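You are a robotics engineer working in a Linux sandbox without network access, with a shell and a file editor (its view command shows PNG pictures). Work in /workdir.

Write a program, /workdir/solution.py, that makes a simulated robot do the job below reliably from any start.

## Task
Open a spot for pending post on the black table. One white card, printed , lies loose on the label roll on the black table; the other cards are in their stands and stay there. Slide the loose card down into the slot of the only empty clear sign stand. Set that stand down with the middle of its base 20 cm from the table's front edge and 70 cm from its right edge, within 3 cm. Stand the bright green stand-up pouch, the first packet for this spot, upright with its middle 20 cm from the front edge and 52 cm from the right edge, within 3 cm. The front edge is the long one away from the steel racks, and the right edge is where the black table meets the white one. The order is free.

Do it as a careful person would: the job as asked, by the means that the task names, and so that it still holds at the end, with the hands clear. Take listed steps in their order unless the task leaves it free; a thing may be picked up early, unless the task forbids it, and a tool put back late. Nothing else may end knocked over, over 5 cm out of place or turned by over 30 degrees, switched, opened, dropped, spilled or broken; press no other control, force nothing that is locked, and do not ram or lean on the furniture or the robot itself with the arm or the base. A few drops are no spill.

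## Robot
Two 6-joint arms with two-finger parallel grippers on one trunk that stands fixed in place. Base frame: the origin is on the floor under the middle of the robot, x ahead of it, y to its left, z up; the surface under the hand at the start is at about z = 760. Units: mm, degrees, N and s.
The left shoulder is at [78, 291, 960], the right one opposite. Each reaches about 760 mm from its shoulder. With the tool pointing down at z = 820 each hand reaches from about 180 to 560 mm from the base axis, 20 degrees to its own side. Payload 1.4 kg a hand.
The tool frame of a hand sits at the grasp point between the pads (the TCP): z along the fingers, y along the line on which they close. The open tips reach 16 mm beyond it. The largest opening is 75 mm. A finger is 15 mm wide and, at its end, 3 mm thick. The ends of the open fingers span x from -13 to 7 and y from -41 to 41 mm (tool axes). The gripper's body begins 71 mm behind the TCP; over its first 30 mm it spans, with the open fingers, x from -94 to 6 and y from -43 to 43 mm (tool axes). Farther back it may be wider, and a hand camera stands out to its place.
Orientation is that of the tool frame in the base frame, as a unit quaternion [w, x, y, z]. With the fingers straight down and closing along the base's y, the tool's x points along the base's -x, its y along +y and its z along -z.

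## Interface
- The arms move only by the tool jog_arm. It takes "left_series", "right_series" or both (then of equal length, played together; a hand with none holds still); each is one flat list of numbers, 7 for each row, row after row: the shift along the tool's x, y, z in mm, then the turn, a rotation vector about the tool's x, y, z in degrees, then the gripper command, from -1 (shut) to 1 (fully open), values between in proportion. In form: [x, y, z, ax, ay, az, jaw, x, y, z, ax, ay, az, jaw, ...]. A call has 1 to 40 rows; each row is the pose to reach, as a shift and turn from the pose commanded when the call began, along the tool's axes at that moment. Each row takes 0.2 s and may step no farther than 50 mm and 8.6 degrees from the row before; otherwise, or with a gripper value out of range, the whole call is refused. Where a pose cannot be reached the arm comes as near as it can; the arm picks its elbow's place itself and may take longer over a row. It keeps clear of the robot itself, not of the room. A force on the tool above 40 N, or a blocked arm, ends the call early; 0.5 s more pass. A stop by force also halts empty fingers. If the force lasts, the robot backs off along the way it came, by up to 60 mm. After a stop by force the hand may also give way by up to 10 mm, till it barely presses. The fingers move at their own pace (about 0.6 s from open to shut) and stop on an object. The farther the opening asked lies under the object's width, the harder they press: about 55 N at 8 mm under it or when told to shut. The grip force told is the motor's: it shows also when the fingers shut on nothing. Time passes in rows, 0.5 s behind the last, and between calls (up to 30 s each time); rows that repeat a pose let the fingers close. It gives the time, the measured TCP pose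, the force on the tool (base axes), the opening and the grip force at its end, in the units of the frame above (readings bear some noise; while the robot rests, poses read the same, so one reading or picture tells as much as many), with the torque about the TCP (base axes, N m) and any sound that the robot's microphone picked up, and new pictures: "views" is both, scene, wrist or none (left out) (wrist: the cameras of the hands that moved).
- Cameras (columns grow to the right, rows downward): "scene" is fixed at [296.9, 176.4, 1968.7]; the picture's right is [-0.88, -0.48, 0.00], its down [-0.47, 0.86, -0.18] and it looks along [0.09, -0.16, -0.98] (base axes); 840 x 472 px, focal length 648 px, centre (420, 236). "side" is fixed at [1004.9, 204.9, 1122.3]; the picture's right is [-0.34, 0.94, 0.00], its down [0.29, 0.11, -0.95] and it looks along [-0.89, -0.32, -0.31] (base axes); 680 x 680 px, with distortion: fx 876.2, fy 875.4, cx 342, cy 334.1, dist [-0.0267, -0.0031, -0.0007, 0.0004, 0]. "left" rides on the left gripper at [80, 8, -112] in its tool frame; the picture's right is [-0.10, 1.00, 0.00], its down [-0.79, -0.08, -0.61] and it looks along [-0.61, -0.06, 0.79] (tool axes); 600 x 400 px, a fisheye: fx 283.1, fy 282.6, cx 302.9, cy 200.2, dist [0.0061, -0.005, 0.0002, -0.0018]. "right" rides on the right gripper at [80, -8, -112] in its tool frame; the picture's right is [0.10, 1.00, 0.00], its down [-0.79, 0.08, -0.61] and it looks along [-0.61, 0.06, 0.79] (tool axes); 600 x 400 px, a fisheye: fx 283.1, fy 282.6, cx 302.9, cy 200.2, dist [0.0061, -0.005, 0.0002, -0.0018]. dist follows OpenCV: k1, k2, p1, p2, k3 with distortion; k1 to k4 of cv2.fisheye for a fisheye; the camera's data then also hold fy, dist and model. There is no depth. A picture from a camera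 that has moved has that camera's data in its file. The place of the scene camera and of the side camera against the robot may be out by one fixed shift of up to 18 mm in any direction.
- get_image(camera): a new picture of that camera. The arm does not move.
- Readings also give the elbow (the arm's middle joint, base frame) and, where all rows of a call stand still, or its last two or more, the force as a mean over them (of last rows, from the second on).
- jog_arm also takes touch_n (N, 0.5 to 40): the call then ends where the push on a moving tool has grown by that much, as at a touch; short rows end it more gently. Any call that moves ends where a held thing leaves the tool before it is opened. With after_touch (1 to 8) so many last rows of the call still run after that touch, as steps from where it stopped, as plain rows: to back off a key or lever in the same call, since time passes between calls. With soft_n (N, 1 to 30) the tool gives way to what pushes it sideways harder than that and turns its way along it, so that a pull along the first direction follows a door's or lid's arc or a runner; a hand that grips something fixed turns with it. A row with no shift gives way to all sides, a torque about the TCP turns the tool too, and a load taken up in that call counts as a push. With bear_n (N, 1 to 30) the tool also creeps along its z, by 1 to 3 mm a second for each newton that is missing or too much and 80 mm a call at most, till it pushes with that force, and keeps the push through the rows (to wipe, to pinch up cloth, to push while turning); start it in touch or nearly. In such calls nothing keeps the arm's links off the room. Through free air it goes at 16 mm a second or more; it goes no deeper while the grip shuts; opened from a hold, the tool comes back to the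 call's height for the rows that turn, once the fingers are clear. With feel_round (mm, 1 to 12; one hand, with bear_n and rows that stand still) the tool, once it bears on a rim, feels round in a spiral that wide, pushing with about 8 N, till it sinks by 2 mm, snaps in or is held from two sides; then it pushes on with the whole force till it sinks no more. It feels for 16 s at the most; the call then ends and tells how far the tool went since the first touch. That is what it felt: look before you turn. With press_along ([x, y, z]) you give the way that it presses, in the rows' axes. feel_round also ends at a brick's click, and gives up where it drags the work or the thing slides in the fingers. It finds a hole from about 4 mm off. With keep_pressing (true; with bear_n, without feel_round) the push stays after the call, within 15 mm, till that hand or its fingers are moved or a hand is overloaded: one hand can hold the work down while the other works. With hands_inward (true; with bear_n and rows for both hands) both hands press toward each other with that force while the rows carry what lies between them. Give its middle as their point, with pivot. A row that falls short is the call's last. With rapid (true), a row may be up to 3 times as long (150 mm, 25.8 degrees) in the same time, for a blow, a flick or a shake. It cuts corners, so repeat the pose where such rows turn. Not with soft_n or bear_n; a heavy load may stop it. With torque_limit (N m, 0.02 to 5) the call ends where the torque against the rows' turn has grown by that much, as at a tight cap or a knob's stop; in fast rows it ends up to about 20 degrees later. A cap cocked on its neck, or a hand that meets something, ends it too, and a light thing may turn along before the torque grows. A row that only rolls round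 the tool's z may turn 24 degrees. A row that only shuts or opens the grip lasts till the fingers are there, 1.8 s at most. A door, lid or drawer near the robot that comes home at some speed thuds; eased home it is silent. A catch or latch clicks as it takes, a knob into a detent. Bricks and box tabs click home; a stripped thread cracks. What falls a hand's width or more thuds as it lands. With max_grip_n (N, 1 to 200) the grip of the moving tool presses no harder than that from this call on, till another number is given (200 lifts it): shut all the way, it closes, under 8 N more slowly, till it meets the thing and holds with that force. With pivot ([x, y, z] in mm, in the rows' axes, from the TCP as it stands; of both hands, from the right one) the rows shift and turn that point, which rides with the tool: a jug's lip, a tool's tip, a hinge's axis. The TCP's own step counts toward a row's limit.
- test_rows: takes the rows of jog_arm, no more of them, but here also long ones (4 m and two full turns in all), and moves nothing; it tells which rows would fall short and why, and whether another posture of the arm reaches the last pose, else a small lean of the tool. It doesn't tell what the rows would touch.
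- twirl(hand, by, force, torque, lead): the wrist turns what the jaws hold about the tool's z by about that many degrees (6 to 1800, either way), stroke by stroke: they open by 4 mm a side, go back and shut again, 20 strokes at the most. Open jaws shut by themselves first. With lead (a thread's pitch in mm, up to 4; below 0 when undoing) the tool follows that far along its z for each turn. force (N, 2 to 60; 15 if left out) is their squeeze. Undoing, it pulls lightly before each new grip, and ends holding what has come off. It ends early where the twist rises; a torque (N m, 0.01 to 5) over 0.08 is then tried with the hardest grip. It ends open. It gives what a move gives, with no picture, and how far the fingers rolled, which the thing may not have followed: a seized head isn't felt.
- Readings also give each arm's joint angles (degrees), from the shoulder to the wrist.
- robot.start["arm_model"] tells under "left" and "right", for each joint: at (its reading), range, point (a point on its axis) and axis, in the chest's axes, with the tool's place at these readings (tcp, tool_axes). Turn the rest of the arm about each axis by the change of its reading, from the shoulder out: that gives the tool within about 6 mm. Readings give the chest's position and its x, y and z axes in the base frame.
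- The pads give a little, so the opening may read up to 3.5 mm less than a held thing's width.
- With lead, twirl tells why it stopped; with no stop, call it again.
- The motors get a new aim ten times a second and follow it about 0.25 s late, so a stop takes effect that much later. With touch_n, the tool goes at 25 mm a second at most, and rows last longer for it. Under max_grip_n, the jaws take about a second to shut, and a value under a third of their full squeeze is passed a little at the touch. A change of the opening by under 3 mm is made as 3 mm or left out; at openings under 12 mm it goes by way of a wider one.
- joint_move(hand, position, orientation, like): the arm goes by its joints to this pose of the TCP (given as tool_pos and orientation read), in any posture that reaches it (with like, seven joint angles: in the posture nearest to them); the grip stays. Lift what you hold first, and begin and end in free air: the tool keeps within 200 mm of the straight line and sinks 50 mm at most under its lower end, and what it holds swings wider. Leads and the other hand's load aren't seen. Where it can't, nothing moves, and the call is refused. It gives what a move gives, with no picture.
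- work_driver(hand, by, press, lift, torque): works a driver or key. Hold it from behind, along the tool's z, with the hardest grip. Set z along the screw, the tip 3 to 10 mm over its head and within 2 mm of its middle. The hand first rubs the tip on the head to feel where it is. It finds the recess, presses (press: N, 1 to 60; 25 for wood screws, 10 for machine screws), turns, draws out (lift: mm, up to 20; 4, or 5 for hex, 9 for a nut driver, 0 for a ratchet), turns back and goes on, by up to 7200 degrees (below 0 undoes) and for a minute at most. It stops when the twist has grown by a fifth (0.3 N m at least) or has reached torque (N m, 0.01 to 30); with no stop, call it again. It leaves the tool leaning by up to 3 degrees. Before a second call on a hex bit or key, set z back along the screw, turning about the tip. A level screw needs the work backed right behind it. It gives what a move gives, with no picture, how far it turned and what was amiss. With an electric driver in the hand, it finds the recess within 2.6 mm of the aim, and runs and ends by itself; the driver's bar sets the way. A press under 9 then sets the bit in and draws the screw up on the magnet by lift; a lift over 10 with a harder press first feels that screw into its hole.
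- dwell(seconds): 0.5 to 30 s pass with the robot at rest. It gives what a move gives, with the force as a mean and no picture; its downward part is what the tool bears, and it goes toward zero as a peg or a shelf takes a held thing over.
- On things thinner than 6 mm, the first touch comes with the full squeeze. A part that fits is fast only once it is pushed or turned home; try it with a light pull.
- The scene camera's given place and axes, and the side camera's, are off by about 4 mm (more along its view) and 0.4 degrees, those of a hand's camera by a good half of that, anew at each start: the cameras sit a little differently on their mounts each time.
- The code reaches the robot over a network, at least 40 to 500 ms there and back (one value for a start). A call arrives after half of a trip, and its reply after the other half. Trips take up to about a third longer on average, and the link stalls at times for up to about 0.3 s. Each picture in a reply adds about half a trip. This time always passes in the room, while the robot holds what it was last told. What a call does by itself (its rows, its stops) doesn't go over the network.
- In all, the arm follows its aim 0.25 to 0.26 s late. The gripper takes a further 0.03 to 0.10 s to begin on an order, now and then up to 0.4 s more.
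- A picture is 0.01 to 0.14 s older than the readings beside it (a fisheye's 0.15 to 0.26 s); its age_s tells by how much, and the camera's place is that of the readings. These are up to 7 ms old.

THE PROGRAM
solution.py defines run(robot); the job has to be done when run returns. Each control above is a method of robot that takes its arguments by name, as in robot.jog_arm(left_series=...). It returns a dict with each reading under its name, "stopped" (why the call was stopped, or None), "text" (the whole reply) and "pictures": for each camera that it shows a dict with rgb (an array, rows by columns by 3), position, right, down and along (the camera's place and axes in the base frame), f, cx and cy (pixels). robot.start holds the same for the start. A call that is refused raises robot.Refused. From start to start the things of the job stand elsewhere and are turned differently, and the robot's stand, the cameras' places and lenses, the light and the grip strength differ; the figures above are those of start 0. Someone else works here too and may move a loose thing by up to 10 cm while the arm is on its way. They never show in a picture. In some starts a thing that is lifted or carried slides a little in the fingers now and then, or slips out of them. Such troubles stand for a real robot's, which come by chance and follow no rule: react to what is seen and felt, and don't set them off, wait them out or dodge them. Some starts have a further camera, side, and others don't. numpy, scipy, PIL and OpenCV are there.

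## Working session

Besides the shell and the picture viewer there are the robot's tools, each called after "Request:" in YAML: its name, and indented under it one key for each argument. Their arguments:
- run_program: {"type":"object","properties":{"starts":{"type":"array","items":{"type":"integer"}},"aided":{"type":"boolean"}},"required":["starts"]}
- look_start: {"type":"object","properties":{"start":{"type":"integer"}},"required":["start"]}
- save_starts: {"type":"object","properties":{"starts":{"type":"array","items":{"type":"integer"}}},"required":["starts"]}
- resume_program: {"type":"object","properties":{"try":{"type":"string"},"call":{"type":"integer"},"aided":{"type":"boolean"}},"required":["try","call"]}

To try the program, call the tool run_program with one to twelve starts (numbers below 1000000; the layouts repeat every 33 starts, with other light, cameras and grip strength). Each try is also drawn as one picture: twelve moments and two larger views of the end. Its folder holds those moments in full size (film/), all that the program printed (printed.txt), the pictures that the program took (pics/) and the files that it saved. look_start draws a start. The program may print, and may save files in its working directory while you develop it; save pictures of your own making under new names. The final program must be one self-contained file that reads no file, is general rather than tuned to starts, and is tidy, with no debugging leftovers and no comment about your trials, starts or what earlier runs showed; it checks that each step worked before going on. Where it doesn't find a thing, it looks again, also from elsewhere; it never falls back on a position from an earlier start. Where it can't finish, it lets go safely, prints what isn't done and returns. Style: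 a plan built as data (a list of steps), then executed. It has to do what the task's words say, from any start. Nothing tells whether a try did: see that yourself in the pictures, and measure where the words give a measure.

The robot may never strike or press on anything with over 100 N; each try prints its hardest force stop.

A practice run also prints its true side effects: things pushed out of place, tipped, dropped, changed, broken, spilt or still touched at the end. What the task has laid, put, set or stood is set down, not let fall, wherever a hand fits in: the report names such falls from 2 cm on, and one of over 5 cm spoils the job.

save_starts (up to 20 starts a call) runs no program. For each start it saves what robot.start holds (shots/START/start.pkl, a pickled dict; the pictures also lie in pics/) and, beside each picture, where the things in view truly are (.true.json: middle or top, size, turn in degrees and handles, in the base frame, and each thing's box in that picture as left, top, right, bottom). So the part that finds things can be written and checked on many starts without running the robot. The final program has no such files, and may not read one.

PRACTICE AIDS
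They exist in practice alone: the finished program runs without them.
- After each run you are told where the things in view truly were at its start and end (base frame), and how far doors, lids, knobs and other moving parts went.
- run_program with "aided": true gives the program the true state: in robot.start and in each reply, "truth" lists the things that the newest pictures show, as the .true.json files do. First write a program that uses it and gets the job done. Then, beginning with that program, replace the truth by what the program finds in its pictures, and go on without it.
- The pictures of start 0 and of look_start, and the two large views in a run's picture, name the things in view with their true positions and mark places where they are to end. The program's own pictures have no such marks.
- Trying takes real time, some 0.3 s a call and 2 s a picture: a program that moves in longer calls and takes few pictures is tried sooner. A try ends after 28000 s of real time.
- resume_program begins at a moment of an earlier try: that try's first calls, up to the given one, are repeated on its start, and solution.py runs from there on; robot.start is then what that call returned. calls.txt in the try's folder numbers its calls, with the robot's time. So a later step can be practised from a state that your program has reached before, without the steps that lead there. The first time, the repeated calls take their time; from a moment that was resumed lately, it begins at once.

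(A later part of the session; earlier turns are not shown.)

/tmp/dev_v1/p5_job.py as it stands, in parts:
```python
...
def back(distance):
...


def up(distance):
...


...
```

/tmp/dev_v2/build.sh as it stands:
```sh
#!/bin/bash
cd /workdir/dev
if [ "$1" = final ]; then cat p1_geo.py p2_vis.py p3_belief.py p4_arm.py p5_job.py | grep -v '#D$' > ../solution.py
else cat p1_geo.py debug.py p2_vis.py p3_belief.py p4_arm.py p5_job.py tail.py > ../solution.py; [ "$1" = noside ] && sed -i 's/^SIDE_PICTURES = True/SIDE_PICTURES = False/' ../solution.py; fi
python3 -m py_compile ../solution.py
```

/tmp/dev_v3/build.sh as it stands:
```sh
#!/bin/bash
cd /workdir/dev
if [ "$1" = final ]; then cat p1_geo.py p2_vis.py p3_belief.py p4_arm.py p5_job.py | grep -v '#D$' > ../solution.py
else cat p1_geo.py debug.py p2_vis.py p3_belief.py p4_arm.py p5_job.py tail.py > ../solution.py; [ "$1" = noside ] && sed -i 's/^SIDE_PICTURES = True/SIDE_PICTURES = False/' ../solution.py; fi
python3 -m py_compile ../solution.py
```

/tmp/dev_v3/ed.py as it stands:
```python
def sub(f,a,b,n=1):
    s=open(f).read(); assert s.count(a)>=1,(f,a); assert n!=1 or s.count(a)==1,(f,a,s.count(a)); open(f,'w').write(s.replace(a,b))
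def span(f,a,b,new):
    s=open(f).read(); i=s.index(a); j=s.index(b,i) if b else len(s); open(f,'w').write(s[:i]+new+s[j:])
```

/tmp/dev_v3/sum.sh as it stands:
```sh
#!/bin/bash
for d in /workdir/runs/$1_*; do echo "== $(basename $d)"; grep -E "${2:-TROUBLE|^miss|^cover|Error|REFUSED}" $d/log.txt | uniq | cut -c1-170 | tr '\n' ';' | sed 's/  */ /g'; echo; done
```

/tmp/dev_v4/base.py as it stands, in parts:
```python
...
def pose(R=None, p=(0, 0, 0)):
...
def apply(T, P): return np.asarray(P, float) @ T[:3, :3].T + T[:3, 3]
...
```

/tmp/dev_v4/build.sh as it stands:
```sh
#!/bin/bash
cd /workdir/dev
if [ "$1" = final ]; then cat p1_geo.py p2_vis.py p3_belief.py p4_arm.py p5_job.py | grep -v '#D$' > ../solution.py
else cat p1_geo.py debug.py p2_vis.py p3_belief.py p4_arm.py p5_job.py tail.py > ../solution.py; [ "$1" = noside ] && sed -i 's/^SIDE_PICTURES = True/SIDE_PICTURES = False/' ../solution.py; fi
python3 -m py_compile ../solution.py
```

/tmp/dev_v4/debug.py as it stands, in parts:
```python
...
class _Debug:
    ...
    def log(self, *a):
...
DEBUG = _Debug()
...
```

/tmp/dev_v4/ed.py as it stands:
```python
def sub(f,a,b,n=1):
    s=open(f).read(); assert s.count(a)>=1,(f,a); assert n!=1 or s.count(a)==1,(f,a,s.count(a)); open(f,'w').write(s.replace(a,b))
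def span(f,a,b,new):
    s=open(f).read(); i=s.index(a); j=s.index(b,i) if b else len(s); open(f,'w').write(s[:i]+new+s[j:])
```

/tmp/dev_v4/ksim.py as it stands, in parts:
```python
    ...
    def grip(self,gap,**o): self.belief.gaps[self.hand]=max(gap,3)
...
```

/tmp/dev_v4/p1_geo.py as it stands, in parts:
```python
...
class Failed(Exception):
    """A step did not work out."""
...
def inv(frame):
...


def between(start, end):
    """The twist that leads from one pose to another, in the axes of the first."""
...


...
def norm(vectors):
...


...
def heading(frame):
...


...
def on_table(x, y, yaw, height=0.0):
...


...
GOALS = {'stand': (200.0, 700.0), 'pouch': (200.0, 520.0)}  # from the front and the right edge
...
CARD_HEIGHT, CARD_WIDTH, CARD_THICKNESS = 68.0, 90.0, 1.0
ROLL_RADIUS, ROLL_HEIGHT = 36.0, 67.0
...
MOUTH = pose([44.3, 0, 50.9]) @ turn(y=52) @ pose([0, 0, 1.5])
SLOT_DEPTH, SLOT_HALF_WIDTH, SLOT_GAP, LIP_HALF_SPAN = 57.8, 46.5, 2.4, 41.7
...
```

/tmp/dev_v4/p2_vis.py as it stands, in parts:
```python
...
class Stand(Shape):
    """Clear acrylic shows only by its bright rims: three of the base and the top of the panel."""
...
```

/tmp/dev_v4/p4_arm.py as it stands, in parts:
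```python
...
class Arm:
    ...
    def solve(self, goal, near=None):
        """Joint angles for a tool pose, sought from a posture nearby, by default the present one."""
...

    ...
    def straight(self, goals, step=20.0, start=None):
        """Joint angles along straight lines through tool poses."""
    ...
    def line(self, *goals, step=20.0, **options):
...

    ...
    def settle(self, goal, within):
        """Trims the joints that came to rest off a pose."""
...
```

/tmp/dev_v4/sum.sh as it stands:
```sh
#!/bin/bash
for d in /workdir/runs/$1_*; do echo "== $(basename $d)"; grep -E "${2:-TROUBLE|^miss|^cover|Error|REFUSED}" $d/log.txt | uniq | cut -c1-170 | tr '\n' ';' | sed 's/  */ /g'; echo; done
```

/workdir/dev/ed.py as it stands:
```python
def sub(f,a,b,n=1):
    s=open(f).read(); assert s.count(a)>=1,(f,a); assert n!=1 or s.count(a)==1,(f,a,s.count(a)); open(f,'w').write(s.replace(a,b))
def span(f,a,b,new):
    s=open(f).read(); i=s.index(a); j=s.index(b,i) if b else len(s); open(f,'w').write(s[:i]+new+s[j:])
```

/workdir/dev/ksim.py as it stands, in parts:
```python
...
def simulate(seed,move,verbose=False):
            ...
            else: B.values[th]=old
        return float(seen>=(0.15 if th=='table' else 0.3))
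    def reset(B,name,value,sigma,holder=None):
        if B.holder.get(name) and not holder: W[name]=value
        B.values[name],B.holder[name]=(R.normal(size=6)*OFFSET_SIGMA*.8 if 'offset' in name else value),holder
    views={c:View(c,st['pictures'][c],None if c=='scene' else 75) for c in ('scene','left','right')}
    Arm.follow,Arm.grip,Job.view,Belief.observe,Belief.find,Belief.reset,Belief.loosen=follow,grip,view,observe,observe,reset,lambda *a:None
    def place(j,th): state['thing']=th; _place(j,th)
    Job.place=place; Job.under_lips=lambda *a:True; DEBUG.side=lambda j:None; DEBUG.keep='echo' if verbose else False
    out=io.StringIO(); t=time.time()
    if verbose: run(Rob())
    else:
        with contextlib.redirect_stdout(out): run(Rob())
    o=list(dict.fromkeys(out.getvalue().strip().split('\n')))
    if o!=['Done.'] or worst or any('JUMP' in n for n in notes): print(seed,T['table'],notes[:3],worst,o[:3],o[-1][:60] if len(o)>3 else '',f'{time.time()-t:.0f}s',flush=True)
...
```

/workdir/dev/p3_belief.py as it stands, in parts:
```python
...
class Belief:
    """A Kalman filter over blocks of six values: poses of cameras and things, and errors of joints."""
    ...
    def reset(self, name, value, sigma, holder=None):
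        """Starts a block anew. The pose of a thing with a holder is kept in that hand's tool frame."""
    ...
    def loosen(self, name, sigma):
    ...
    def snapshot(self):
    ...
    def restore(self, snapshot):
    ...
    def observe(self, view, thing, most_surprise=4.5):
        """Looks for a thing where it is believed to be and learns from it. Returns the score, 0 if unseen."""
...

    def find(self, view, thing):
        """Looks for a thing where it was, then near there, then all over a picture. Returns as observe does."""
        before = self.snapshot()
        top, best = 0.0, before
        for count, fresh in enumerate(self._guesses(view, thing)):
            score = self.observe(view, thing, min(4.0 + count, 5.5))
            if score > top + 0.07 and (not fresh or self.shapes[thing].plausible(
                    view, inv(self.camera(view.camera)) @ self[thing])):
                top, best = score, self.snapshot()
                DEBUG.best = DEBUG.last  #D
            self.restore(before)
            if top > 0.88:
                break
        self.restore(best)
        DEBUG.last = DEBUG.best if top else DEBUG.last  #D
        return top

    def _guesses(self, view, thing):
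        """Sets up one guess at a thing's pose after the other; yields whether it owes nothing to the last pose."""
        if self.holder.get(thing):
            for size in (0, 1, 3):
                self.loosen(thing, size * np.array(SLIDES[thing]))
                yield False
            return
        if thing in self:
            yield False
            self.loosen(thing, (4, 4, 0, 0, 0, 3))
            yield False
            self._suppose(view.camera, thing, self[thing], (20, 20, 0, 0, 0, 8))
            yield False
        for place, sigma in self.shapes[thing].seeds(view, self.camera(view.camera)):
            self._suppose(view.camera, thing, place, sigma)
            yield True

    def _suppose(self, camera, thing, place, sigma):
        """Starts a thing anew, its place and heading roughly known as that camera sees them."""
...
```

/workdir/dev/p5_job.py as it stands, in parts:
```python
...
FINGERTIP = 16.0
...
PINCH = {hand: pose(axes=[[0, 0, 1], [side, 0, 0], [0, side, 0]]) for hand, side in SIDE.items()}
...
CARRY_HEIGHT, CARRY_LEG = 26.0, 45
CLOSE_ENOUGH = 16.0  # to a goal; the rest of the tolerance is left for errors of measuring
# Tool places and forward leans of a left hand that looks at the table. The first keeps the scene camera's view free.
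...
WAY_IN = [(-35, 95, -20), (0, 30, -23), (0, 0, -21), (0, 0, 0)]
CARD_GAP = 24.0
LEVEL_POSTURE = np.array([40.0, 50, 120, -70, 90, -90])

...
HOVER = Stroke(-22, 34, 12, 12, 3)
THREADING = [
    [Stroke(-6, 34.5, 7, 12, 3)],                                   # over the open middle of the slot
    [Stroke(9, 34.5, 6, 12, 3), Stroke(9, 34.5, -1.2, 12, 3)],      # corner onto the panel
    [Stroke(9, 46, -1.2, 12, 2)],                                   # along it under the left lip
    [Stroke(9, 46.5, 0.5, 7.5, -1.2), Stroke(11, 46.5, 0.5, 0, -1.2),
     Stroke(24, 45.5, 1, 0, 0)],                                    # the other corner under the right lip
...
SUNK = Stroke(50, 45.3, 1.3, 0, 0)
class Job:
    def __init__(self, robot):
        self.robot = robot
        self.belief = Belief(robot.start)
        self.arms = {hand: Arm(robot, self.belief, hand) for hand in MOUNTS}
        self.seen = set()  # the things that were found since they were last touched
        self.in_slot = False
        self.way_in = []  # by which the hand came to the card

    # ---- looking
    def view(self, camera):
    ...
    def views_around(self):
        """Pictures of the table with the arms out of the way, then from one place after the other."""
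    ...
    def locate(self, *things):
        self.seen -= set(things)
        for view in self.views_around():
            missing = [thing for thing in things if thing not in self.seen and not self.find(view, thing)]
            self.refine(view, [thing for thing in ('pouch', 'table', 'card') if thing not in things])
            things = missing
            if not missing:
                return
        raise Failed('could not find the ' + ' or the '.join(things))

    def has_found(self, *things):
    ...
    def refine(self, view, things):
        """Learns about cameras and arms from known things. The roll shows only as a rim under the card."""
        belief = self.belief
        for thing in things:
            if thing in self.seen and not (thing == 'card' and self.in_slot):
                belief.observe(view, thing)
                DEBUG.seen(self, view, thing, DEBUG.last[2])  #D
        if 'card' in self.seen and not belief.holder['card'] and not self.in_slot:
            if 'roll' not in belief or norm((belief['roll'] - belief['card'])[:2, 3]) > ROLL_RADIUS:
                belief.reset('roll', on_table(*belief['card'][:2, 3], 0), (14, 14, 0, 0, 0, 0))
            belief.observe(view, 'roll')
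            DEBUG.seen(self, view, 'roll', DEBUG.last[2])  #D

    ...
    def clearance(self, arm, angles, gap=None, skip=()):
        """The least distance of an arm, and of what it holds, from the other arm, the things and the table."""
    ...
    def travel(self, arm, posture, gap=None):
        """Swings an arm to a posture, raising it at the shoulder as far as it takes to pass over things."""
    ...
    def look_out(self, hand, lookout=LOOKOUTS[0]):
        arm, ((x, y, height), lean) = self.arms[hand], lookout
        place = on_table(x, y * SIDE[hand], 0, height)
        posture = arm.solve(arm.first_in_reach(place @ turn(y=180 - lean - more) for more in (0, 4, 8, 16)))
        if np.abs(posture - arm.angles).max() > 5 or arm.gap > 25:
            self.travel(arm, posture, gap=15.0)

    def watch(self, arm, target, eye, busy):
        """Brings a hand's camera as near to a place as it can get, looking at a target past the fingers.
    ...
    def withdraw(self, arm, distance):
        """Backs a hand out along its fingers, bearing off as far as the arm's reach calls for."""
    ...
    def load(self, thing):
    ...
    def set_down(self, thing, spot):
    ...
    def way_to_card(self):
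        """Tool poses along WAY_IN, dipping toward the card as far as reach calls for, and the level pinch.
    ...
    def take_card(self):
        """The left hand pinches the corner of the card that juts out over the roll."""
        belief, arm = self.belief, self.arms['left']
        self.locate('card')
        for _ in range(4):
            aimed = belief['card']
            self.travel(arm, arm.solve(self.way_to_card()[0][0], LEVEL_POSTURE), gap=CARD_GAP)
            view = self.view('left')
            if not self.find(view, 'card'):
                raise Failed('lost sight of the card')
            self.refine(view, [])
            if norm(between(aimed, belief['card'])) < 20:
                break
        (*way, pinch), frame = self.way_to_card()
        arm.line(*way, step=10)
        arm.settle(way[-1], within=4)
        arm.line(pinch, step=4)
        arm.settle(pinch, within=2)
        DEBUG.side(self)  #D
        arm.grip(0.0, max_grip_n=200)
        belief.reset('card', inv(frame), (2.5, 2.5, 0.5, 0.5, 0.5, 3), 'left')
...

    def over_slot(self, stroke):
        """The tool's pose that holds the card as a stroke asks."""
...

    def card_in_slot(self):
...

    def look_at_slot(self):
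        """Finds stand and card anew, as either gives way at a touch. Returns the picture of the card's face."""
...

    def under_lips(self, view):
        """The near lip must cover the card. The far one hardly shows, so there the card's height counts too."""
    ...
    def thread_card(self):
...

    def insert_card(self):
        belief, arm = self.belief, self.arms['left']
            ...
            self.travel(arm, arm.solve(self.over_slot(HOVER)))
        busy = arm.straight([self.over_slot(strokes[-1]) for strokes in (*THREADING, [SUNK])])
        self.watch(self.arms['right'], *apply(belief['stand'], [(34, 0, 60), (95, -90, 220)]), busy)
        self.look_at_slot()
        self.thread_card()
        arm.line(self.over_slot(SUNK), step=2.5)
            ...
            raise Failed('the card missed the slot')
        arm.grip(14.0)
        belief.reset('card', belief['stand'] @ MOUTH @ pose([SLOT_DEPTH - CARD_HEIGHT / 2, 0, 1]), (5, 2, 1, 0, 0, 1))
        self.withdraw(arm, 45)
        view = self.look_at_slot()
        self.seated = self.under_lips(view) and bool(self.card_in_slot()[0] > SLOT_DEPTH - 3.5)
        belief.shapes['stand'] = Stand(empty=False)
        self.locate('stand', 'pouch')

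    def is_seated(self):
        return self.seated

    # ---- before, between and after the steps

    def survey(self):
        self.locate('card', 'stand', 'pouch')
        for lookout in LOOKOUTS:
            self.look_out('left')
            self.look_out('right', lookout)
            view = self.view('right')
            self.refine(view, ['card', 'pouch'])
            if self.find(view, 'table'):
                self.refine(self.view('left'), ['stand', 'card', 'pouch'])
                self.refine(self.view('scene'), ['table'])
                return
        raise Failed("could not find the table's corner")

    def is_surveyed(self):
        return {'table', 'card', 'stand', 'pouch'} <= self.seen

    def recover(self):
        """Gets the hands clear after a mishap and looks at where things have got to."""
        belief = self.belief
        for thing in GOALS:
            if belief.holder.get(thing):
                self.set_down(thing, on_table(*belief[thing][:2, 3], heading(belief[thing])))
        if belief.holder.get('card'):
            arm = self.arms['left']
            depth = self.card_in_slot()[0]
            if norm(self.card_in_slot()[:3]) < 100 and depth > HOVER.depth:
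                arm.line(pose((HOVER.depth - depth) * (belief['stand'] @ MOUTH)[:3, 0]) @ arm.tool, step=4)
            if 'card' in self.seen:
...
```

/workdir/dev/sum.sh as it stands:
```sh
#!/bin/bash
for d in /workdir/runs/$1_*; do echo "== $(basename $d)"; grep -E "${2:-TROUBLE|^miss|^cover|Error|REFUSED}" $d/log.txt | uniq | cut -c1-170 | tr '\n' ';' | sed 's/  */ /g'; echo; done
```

View /tmp/m.png

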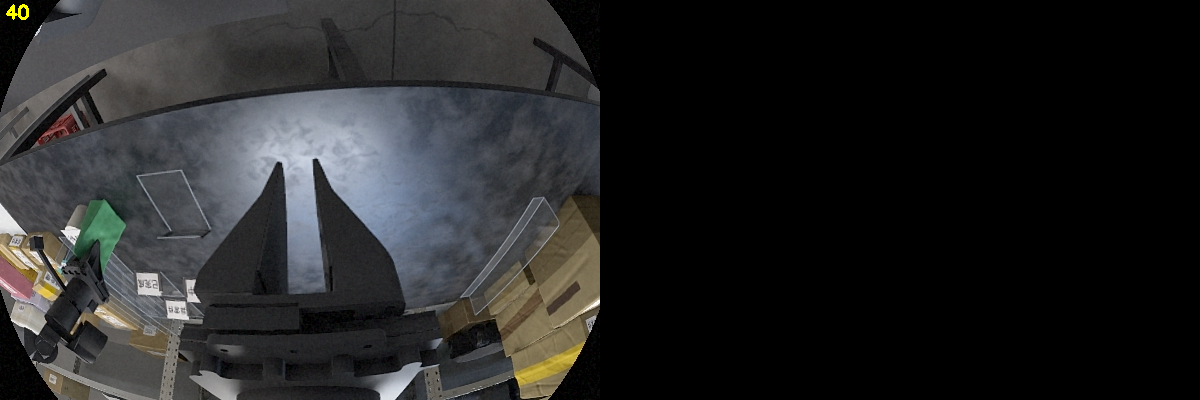

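```bash
cd /workdir/dev; python3 - <<'EOF'
from ed import *
f='p3_belief.py'
sub(f,'''    def find(self, view, thing):
        """Looks for a thing where it was, then near there, then all over a picture. Returns as observe does."""''',
'''    def find(self, view, thing, within=np.inf):
        """Looks for a thing where it was, then near there, then within a distance. Returns as observe does."""''')
sub(f,"enumerate(self._guesses(view, thing)):","enumerate(self._guesses(view, thing, within)):")
sub(f,"    def _guesses(self, view, thing):","    def _guesses(self, view, thing, within):")
sub(f,"""            self._suppose(view.camera, thing, place, sigma)
            yield True
""","""            if thing not in self or norm((place - self[thing])[:2, 3]) < within:
                self._suppose(view.camera, thing, place, sigma)
                yield True
""")
f='p5_job.py'
sub(f,"""    def find(self, view, thing):
        score = self.belief.find(view, thing)""","""    def find(self, view, thing, within=MOST_MOVED):
        score = self.belief.find(view, thing, within)""")
sub(f,"""            missing = [thing for thing in things if thing not in self.seen and not self.find(view, thing)]
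""","""            within = MOST_MOVED if view.camera in self.arms else np.inf
            missing = [thing for thing in things if not self.find(view, thing, within)]
""")
sub(f,"CLOSE_ENOUGH = 16.0","MOST_MOVED = 150.0   # by someone else, between two looks\nCLOSE_ENOUGH = 16.0")
span(f,"        (*way, pinch), frame = self.way_to_card()","    def over_slot",'''        self.way_in, frame = self.way_to_card()
        *way, pinch = self.way_in
        arm.line(*way, step=10)
        arm.settle(way[-1], within=4)
        arm.line(pinch, step=4)
        arm.settle(pinch, within=2)
        DEBUG.side(self)  #D
        arm.grip(0.0, max_grip_n=200)
        belief.reset('card', inv(frame), (2.5, 2.5, 0.5, 0.5, 0.5, 3), 'left')
        arm.line(up(CARD_LIFT) @ arm.tool, step=8)
        DEBUG.side(self)  #D

    def has_card(self):
        return self.in_slot or bool(self.belief.holder.get('card'))

    def put_card_back(self):
        belief, arm = self.belief, self.arms['left']
        *way, pinch = self.way_in
        self.travel(arm, arm.solve(up(CARD_LIFT) @ pinch, LEVEL_POSTURE))
        arm.line(pinch, step=4)
        arm.grip(CARD_GAP)
        belief.reset('card', belief['card'], (3, 3, 0, 0, 0, 3))
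        arm.line(*reversed(way), step=8)

''')
sub(f,"CARD_GAP = 24.0\n","CARD_GAP, CARD_LIFT = 24.0, 40.0\n")
span(f,"        arm.grip(14.0)\n",None,'''        arm.grip(14.0)
        belief.reset('card', belief['stand'] @ MOUTH @ pose([SLOT_DEPTH - CARD_HEIGHT / 2, 0, 1]), (5, 2, 1, 0, 0, 1))
        belief.shapes['stand'], self.in_slot = Stand(empty=False), True
        self.withdraw(arm, 45)
        self.check_card_home()

    def is_in_slot(self):
        return self.in_slot

    def check_card_home(self):
        self.at_home = self.under_lips(self.look_at_slot()) and bool(self.card_in_slot()[0] > SLOT_DEPTH - 3.5)

    def push_card_home(self):
        """The shut fingers push on the top edge of a card that has not slid all the way by itself."""
        belief, arm = self.belief, self.arms['left']
        if not self.in_slot:
            raise Failed('the card is not in the slot')
        pushed = belief['stand'] @ MOUTH @ pose([SLOT_DEPTH - CARD_HEIGHT, 10, 1]) @ PINCH['left'] @ back(FINGERTIP)
        self.travel(arm, arm.solve(pushed @ back(45)), gap=0.0)
        self.watch_slot([pushed])
        arm.line(pushed, step=2.5)
        self.withdraw(arm, 45)
        belief.loosen('card', (5, 1, 0, 0, 0, 1))
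        self.check_card_home()

    def is_home(self):
        return self.at_home

    # ---- between and after the steps

    def recover(self):
        """Gets the hands clear after a mishap and looks at where things have got to."""
        belief = self.belief
        for thing in GOALS:
            if belief.holder.get(thing):
                self.set_down(thing, on_table(*belief[thing][:2, 3], heading(belief[thing])))
        if belief.holder.get('card'):
            arm = self.arms['left']
            depth = self.card_in_slot()[0]
            if norm(self.card_in_slot()[:3]) < 100 and depth > HOVER.depth:
                arm.line(pose((HOVER.depth - depth) * (belief['stand'] @ MOUTH)[:3, 0]) @ arm.tool, step=4)
            if 'card' in self.seen:
                return
            self.put_card_back()
        for arm in self.arms.values():
            if self.clearance(arm, arm.angles) < 15:
                self.withdraw(arm, 60)
        self.locate('stand', 'pouch')

    def clear_hands(self):
        """Lays down whatever is still held, and looks at the table once more with the arms out of the way."""
        if self.belief.holder.get('card'):
            self.put_card_back()
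        self.recover()

    def has_hands_clear(self):
        return not any(self.belief.holder.values()) and all(
            self.clearance(arm, arm.angles) > 100 for arm in self.arms.values())


Step = namedtuple('Step', 'aim action check arguments tries')

PLAN = [
    Step('find the card, the stand and the pouch', Job.locate, Job.has_found, ('card', 'stand', 'pouch'), 2),
    Step("find the table's edges", Job.survey, Job.has_found, ('table',), 2),
    Step('set the stand down on its spot', Job.place, Job.is_placed, ('stand',), 5),
    Step('stand the pouch on its spot', Job.place, Job.is_placed, ('pouch',), 7),
    Step('take the card off the roll', Job.take_card, Job.has_card, (), 3),
    Step('slide the card into the slot', Job.insert_card, Job.is_in_slot, (), 4),
    Step('get the card all the way down', Job.push_card_home, Job.is_home, (), 2),
    Step('get the hands clear', Job.clear_hands, Job.has_hands_clear, (), 2),
    Step('set the stand down on its spot', Job.place, Job.is_placed, ('stand',), 2),
    Step('stand the pouch on its spot', Job.place, Job.is_placed, ('pouch',), 3),
    Step('get the hands clear', Job.clear_hands, Job.has_hands_clear, (), 2),
]


def attempt(job, action, *arguments):
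    try:
        action(job, *arguments)
        return True
    except (Failed, job.robot.Refused) as trouble:
        print('Trouble:', trouble)
        import traceback; DEBUG.log('TROUBLE', trouble, '@', *[f.name for f in traceback.extract_tb(trouble.__traceback__)[1:]]); DEBUG.side(job)  #D
        return False


def run(robot):
    job, done = Job(robot), {}
    for step in PLAN:
        DEBUG.log('STEP', step.aim)  #D
        for _ in range(step.tries):
            if step.check(job, *step.arguments):
                break
            if not attempt(job, step.action, *step.arguments):
                attempt(job, Job.recover)
        done[step.aim] = step.check(job, *step.arguments)
    missing = [aim for aim, worked in done.items() if not worked]
    print('Not done: ' + '; '.join(missing) if missing else 'Done.')
''')
sub(f,"        self.in_slot = False\n","        self.in_slot = self.at_home = False\n")
sub(f,"""        busy = arm.straight([self.over_slot(strokes[-1]) for strokes in (*THREADING, [SUNK])])
        self.watch(self.arms['right'], *apply(belief['stand'], [(34, 0, 60), (95, -90, 220)]), busy)
""","""        self.watch_slot([self.over_slot(strokes[-1]) for strokes in (*THREADING, [SUNK])])
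""")
sub(f,"""    def look_at_slot(self):""",'''    def watch_slot(self, tools):
        """Aims the right hand's camera at the slot, out of the way of the left hand at these poses."""
        target, eye = apply(self.belief['stand'], [(34, 0, 60), (95, -90, 220)])
        self.watch(self.arms['right'], target, eye, self.arms['left'].straight(tools))

    def look_at_slot(self):''')
sub('ksim.py',"Job.place=place;","Job.place=place; Belief.in_view=lambda *a:True;")
EOF
./build.sh noside; (python3 ksim.py 0 16 > /tmp/k1 2>&1 & python3 ksim.py 17 32 > /tmp/k2 2>&1; wait); cat /tmp/k1 /tmp/k2 | cut -c1-250
```

```text
(no output)
```

```bash
cd /workdir/dev; python3 - <<'EOF'
from ed import *
f='p5_job.py'
sub(f,"            self.travel(arm, posture, gap=15.0)\n","            self.travel(arm, posture, gap=None if hand in self.belief.holder.values() else 15.0)\n")
sub(f,"        self.way_in = []  # by which the hand came to the card\n","        self.taken = None  # the way by which the hand came to the card, and the pinch\n")
span(f,"        self.way_in, frame = self.way_to_card()","    def over_slot",'''        (*way, pinch), frame = self.taken = self.way_to_card()
        arm.line(*way, step=10)
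        arm.settle(way[-1], within=4)
        arm.line(pinch, step=4)
        arm.settle(pinch, within=2)
        DEBUG.side(self)  #D
        arm.grip(0.0, max_grip_n=200)
        belief.reset('card', inv(frame), (2.5, 2.5, 0.5, 0.5, 0.5, 3), 'left')
        self.seen.discard('card')
        arm.line(up(CARD_LIFT) @ arm.tool, step=8)
        DEBUG.side(self)  #D

    def put_card_back(self):
        """Lays the card on the roll again, unless the scene camera shows that it never left."""
        belief, arm = self.belief, self.arms['left']
        (*way, pinch), frame = self.taken
        lay = pinch @ inv(frame)
        on_roll = on_table(*lay[:2, 3], heading(lay), ROLL_HEIGHT + CARD_THICKNESS / 2), (4, 4, 0, 0, 0, 4)
        view, held = next(self.views_around()), belief.snapshot()
        belief.reset('card', *on_roll)
        if not self.find(view, 'card'):
            belief.restore(held)
            self.travel(arm, arm.solve(up(CARD_LIFT) @ pinch, LEVEL_POSTURE))
            arm.line(up(2) @ pinch, step=4)
            arm.grip(CARD_GAP)
            belief.reset('card', *on_roll)
            arm.line(*reversed(way), step=8)

''')
span(f,"    def insert_card(self):","        self.thread_card()",'''    def bring_card(self):
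        belief, arm = self.belief, self.arms['left']
        if not belief.holder.get('card'):
            self.take_card()
        self.travel(arm, arm.solve(self.over_slot(HOVER)))
        if self.find(self.view('left'), 'stand') and norm(between(arm.tool, self.over_slot(HOVER))) > 12:
            self.travel(arm, arm.solve(self.over_slot(HOVER)))
        self.watch_slot([self.over_slot(strokes[-1]) for strokes in (*THREADING, [SUNK])])
        self.look_at_slot()

    def is_brought(self):
        return self.in_slot or bool(self.has_found('card', 'stand') and self.belief.holder['card']
                                    and norm(self.card_in_slot()[:3] - HOVER[:3]) < 20)

    def insert_card(self):
        belief, arm = self.belief, self.arms['left']
        if not self.is_brought():
            self.bring_card()
''')
sub(f,"Step('take the card off the roll', Job.take_card, Job.has_card, (), 3),","Step('bring the card to the stand', Job.bring_card, Job.is_brought, (), 3),")
span(f,"        if belief.holder.get('card'):\n            arm = self.arms['left']\n            depth","        for arm in self.arms.values():",'''        if belief.holder.get('card'):
            arm, depth = self.arms['left'], self.card_in_slot()[0]
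            if norm(self.card_in_slot()[:3]) < 100 and depth > HOVER.depth:
                drawn = pose((HOVER.depth - depth) * (belief['stand'] @ MOUTH)[:3, 0]) @ arm.tool
                arm.line(drawn, self.over_slot(HOVER), step=4)
            if 'card' in self.seen:
                self.seen.discard('stand')
                return
            self.put_card_back()
''')
span(f,"            if 'roll' not in belief or norm(","            DEBUG.seen(self, view, 'roll'",'''            known, before = 'roll' in belief, belief.snapshot()
            if not known or norm((belief['roll'] - belief['card'])[:2, 3]) > ROLL_RADIUS / 2:
                belief.reset('roll', on_table(*belief['card'][:2, 3], 0), (14, 14, 0, 0, 0, 0))
            if not belief.observe(view, 'roll') and known:
                belief.restore(before)
''')
EOF
grep -h "see .* roll" ../runs/01[34]_*/log.txt | awk '{k=$2; n[k]++; if($4>=0.45) ok[k]++} END {for (k in n) print k, n[k], ok[k]}'; for d in ../runs/014_*; do grep -m1 "see scene roll" $d/log.txt | cut -c1-100; done
```

```text
left 71 51
scene 183 114
right 51 1
see scene roll 0.47 n0.6 [ 554.7 -128.6  760. ] 0.00 
see scene roll 0.00 n0.0 [564.6 -70.3 760. ] 0.00 
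see scene roll 0.82 n0.7 [ 496.1 -120.   760. ] -0.00 
see scene roll 0.59 n0.8 [ 508.3 -171.9  760. ] -0.00 
see scene roll 0.44 n0.7 [554.4 -74.7 760. ] 0.00 
see scene roll 0.44 n0.7 [ 516.8 -119.8  760. ] 0.00 
see scene roll 0.00 n0.0 [568.4 -72.3 760. ] 0.00 
see scene roll 0.41 n0.6 [ 504.1 -122.4  760. ] 0.00 
see scene roll 0.00 n0.0 [ 564.2 -117.5  760. ] 0.00 
see scene roll 0.81 n0.7 [ 558.1 -112.6  760. ] 0.00 
see scene roll 0.47 n1.4 [ 458.3 -152.   760. ] 0.00 
see scene roll 0.72 n0.8 [ 504.  -170.6  760. ] 0.00 
```

```bash
cd /workdir/dev; python3 - <<'EOF'
from ed import *
f='p5_job.py'
span(f,"            known, before = 'roll' in belief","            DEBUG.seen(self, view, 'roll'",'''            if 'roll' not in belief or norm((belief['roll'] - belief['card'])[:2, 3]) > ROLL_RADIUS / 2:
                belief.reset('roll', on_table(*belief['card'][:2, 3], 0), (14, 14, 0, 0, 0, 0))
            belief.observe(view, 'roll')
''')
EOF
./build.sh noside; (python3 ksim.py 0 7 > /tmp/k1 2>&1 & python3 ksim.py 17 24 > /tmp/k2 2>&1; wait); cat /tmp/k1 /tmp/k2 | cut -c1-250
# drill: force the remedies (put the card back once, then push it home)
cat > drill1.py <<'EOF'
_n={'thread':0,'home':0,'pinch':0}
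_thread=Job.thread_card
def thread(self):
    _n['thread']+=1
    if _n['thread']==1:
        self.seen.discard('card'); raise Failed('drill: card not seen')
    _thread(self)
    if _n['thread']==2: raise Failed('drill: missed slot')
Job.thread_card=thread
_home=Job.check_card_home
def home(self):
    _home(self); _n['home']+=1
    if _n['home']==1: self.at_home=False
Job.check_card_home=home
EOF
./build.sh; cat drill1.py >> ../solution.py
```

```text
(no output)
```

Request:
run_program:
  starts: [505,707,606]
  aided: true

```text
start 505: the program ran to its end; ended at 319 s after 152 calls; force stops 0; side effects: none; picture: runs/015_start505/film.png
truly, at the start (base frame, mm): status card middle [560.0, -120.0, 828.0], turned 90.0 degrees; pending sign stand slot top [560.0, 27.0, 767.0], turned 90.0 degrees; pending sign stand middle [478.0, 27.0, 786.0], turned 90.0 degrees; black table middle [779.0, 530.0, 380.0], turned -90.0 degrees; green stand-up pouch middle [416.0, -115.0, 830.0], turned -90.0 degrees; label roll middle [550.0, -120.0, 793.0], turned -90.0 degrees
truly, at the end (base frame, mm): status card middle [601.0, 159.0, 793.0], turned 90.0 degrees; pending sign stand slot top [623.0, 160.0, 767.0], turned 90.0 degrees; pending sign stand middle [540.0, 161.0, 786.0], turned 90.0 degrees; black table middle [779.0, 530.0, 380.0], turned -90.0 degrees; green stand-up pouch middle [533.0, -24.0, 828.0]
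Trouble: drill: card not seen
Trouble: drill: missed slot
Trouble: the left arm stopped: it fell short of its path
Done.

start 707: the program ran to its end; ended at 254 s after 149 calls; force stops 0; side effects: none; picture: runs/015_start707/film.png
truly, at the start (base frame, mm): status card middle [510.0, -170.0, 828.0], turned 90.0 degrees; pending sign stand slot top [460.0, -15.0, 767.0], turned 90.0 degrees; pending sign stand middle [378.0, -15.0, 786.0], turned 90.0 degrees; black table middle [729.0, 480.0, 380.0], turned -90.0 degrees; green stand-up pouch middle [335.0, -231.0, 830.0], turned -90.0 degrees; label roll middle [500.0, -170.0, 793.0], turned -90.0 degrees; small kraft pending parcel middle [605.0, -490.0, 795.0], turned -88.0 degrees
truly, at the end (base frame, mm): status card middle [554.0, 108.0, 793.0], turned 91.0 degrees; pending sign stand slot top [575.0, 108.0, 767.0], turned 91.0 degrees; pending sign stand middle [493.0, 107.0, 786.0], turned 91.0 degrees; black table middle [729.0, 480.0, 380.0], turned -90.0 degrees; green stand-up pouch middle [477.0, -70.0, 828.0]
Trouble: drill: card not seen
Trouble: drill: missed slot
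Done.

start 606: the program ran to its end; ended at 254 s after 149 calls; force stops 0; side effects: none; picture: runs/015_start606/film.png
truly, at the start (base frame, mm): status card middle [460.0, -120.0, 828.0], turned 90.0 degrees; pending sign stand slot top [423.0, 51.0, 767.0], turned 90.0 degrees; pending sign stand middle [341.0, 51.0, 786.0], turned 90.0 degrees; black table middle [679.0, 530.0, 380.0], turned -90.0 degrees; green stand-up pouch middle [279.0, -195.0, 830.0], turned -90.0 degrees; label roll middle [450.0, -120.0, 793.0], turned -90.0 degrees; small kraft pending parcel middle [555.0, -440.0, 795.0], turned -88.0 degrees
truly, at the end (base frame, mm): status card middle [500.0, 160.0, 793.0], turned 91.0 degrees; pending sign stand slot top [522.0, 159.0, 767.0], turned 91.0 degrees; pending sign stand middle [440.0, 157.0, 786.0], turned 91.0 degrees; black table middle [679.0, 530.0, 380.0], turned -90.0 degrees; green stand-up pouch middle [433.0, -22.0, 828.0]; small kraft pending parcel middle [555.0, -440.0, 795.0], turned -88.0 degrees
Trouble: drill: card not seen
Trouble: drill: missed slot
Done.
```

```bash
cd /workdir/dev; ./build.sh noside; ./sum.sh 015
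```

```text
== 015_start505
miss stand [ -63.27 -130.52];miss stand [ 0.63 -0. ];miss pouch [-123.25 -93.89];miss pouch [-5.19 -3.71];TROUBLE drill: card not seen @ insert_card thread;cover 22.34 0.22 -0.02 7.82;TROUBLE drill: missed slot @ insert_card thread;cover 21.39 0.64 1.91 5.94;cover 50.18 0.89 -4.00 5.15;cover 57.37 0.82 0.81 7.68;TROUBLE the left arm stopped: it fell short of its path @ push_card_home travel follow;cover 57.15 1.31 1.44 7.86;miss stand [-0.45 2.58];miss pouch [-7.22 -4.36];
== 015_start606
miss stand [-100.43 -104.88];miss stand [ 1.19 -1.37];miss pouch [-162.81 -173.29];miss pouch [-5.26 -0.02];TROUBLE drill: card not seen @ insert_card thread;cover 24.60 0.67 2.44 4.27;TROUBLE drill: missed slot @ insert_card thread;cover 23.68 1.53 2.32 4.57;cover 49.52 1.51 -2.38 4.02;cover 57.18 1.24 3.83 5.42;cover 57.25 0.93 3.62 5.32;miss stand [-0.53 0.63];miss pouch [-6.3 -1.3];
== 015_start707
miss stand [-113.62 -121.95];miss stand [ 2.2 -0.95];miss pouch [-154.72 -161.79];miss pouch [-10.43 -0.81];TROUBLE drill: card not seen @ insert_card thread;cover 21.64 0.96 0.93 6.05;TROUBLE drill: missed slot @ insert_card thread;cover 22.97 1.35 2.43 5.37;cover 49.84 1.79 -0.95 4.09;cover 57.31 1.28 2.89 5.55;cover 56.79 1.83 3.17 5.73;miss stand [2.12 0.24];miss pouch [-12.89 0.73];
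```

```bash
cd /workdir/dev; n=$(grep -n "fell short" ../runs/015_start505/log.txt | tail -1 | cut -d: -f1); sed -n "$((n-16)),$((n+16))p" ../runs/015_start505/log.txt | sed 's/  */ /g' | cut -c1-230; python3 - <<'EOF'
import pickle
st,calls=pickle.load(open('/workdir/runs/015_start505/rec.pkl','rb'))
for i,(n,k,r) in enumerate(calls):
    if n=='jog_arm' and ('reach' in r['text'] or 'body' in r['text']): print(i+1,r['text'][:1500])
EOF
```

```text
see left stand 0.99 n0.7 [546.8 167.4 760. ] -0.27 ([540.0, 161.0, 786.0], 90.0, 0)
see right stand 1.00 n0.5 [547. 167.1 760. ] -0.28 ([540.0, 161.0, 786.0], 90.0, 0)
see right card 1.00 n0.4 [603.3 167.1 799.6] -0.14 ([597.0, 161.0, 799.0], 90.0, 52)
rel [50.18 45.36 0.89 0.09 0.27 0.08] tip [-20.62 42.32 -0.43 -0.39 -0.11 -10.02]
cover 50.18 0.89 -4.00 5.15
 grip l t 263.60 [581. 213.4 828.3] 14.10 0.10 
 l t 265.60 n 5 at [555.2 220.2 864. ] err [ 1.3 -0.6 0.8] dq [ 0.04 0.09 -0.23 -0.03 0.03 -0.21] F [6.1, -2.0, -3.0] gap 14.10 0.00 
[134] left
[135] right
see left stand 1.00 n0.9 [547.4 166.5 760. ] -0.27 ([540.0, 161.0, 786.0], 90.0, 0)
see right stand 1.00 n0.7 [547.2 167. 760. ] -0.23 ([540.0, 161.0, 786.0], 90.0, 0)
see right card 1.00 n0.9 [607.5 165.4 793.9] -0.28 ([601.0, 159.0, 793.0], 90.0, 52)
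rel [57.37 42.97 0.82 0.09 0. -0.07] tip [ 239.35 -168.51 -957.06 -36.19 -105.61 -105.08]
cover 57.37 0.82 0.81 7.68
STEP get the card all the way down
 l t 268.60 n 2 at [551.3 197.9 864.3] err [ 1.5 20.9 -4.6] dq [-4.52 -2.15 4.03 -3.32 -7.35 -3.53] F [-4.8, 1.7, 0.8] gap 0.00 41.20 ['left hand out of reach, approached as far as the arm can: row 2 (row 2: the arm would meet the
TROUBLE the left arm stopped: it fell short of its path @ push_card_home travel follow
[137] side
side card ([601.0, 159.0, 793.0], 90.0, 52) stand ([540.0, 161.0, 786.0], 90.0, 0) pouch ([533.0, -24.0, 828.0], None, None) roll ([550.0, -120.0, 793.0], -90.0, 0)
 l t 272.70 n 6 at [515.2 203.2 911.6] err [ 0.2 0.2 -0.2] dq [-0.08 0.06 -0.07 0.05 -0.13 0.05] F [3.9, -0.8, -2.6] gap 0.00 41.90 
 r t 275.10 n 7 at [592.1 68.9 993.1] err [ 0.9 -1. -4.5] dq [-0.11 0.33 0.16 -0.07 0.03 -0.08] F [13.8, 5.9, 1.3] gap 15.60 0.00 
 l t 279.70 n 17 at [ 222.8 437.8 1031.2] err [-2.2 -2.2 1.2] dq [ 0.35 -1.1 0.61 -0.07 0.37 0.3 ] F [0.9, 0.4, -1.2] gap 15.00 0.00 
 r t 285.90 n 26 at [ 226.9 -436.5 1032.1] err [1.9 3.5 2.1] dq [ 0.8 -0.05 -0.46 0.43 -0.14 0.81] F [2.5, -0.9, 2.4] gap 15.60 0.10 
[143] scene
see scene stand 1.00 n2.3 [546.4 167.2 760. ] -0.17 ([540.0, 161.0, 786.0], 90.0, 0)
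see scene pouch 0.93 n1.2 [539.8 -19.8 760. ] 2.54 ([533.0, -24.0, 828.0], None, None)
see scene table 0.98 n0.4 [ 347.6 -535.8 760. ] 0.08 ([779.0, 530.0, 380.0], -90.0, 0)
 l t 291.40 n 18 at [544.5 179.5 861. ] err [-4.4 2.3 -7.6] dq [-0.15 0.29 0.82 -0.03 -0.33 0.12] F [-7.8, 3.2, 1.9] gap 0.00 42.80 
watch [ 24.25 59.33 47.18 20.92 24.52 -101.32] 13.96 [ 101.52 -190.24 155.7 ]
 r t 298.40 n 28 at [598.3 84.7 974.2] err [ 0.9 -1.1 -1.3] dq [-0.13 0.03 0.31 -0.41 -0.04 -0.17] F [-4.1, -1.9, 2.6] gap 15.60 0.10 
 l t 303.20 n 19 at [576.8 177.4 832.4] err [ 0.2 0.2 -0.7] dq [-0.07 0.15 -0.23 0.23 -0.11 0.19] F [-4.5, 0.6, 1.3] gap 0.00 42.90 
 l t 305.20 n 5 at [549.5 176.1 868.7] err [ 0.7 -1.1 0.2] dq [ 0.08 0.17 -0.34 0.24 -0.04 -0.18] F [7.1, -0.9, -2.4] gap 0.00 43.20 
[148] left
136 t: 268.6
left_tool_pos: [547.1, 190.9, 864.3]
left_orientation: [0.263, 0.677, 0.66, 0.19]
left_contact_force: [-4.8, 1.7, 0.8]
left_moment: [0.0, -0.05, -0.08]
left_finger_gap: 0.0
left_grip_force: 41.2
left_joint angles: [19.4, 28.9, 0.0, 106.6, 6.9, 95.8, -74.0]
left_elbow: [198.9, 251.0, 1191.0]
left hand out of reach, approached as far as the arm can: row 2 (row 2: the arm would meet the other arm; short by 22.0 mm and 4.0 degrees)
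right_tool_pos: [593.0, 125.7, 971.3]
right_orientation: [-0.504, 0.825, -0.234, -0.102]
right_contact_force: [2.2, 1.8, 1.3]
right_moment: [-0.02, 0.05, -0.02]
right_finger_gap: 15.6
right_grip_force: 0.0
right_joint angles: [31.1, 67.9, 0.0, 22.6, 42.1, 44.2, -96.2]
right_elbow: [286.1, -163.1, 1059.0]
left joints allow a turn about the tool's z of: [40.0, 0.0]
chest position: [0.1, 0.0, 960.0]
chest axes: [[1.0, 0.0, 0.0], [0.0, 1.0, 0.0], [0.0, 0.0, 1.0]]
```

```bash
cd /workdir/dev; python3 - <<'EOF'
from ed import *
f='p5_job.py'
sub(f,"""        self.travel(arm, arm.solve(pushed @ back(45)), gap=0.0)
        self.watch_slot([pushed])
""","""        self.watch_slot([pushed @ back(45), pushed])
        self.travel(arm, arm.solve(pushed @ back(45)), gap=0.0)
""")
sub(f,"self.watch(self.arms['right'], target, eye, self.arms['left'].straight(tools))","self.watch(self.arms['right'], target, eye, [self.arms['left'].solve(tool) for tool in tools])")
sub(f,"for strokes in (*THREADING, [SUNK])])","for strokes in ([HOVER], *THREADING, [SUNK])])")
EOF
./build.sh noside; (python3 ksim.py 8 16 > /tmp/k1 2>&1 & python3 ksim.py 25 32 > /tmp/k2 2>&1; wait); cat /tmp/k1 /tmp/k2 | cut -c1-250; cp -r /workdir/dev /tmp/dev_v5
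```

```text
(no output)
```

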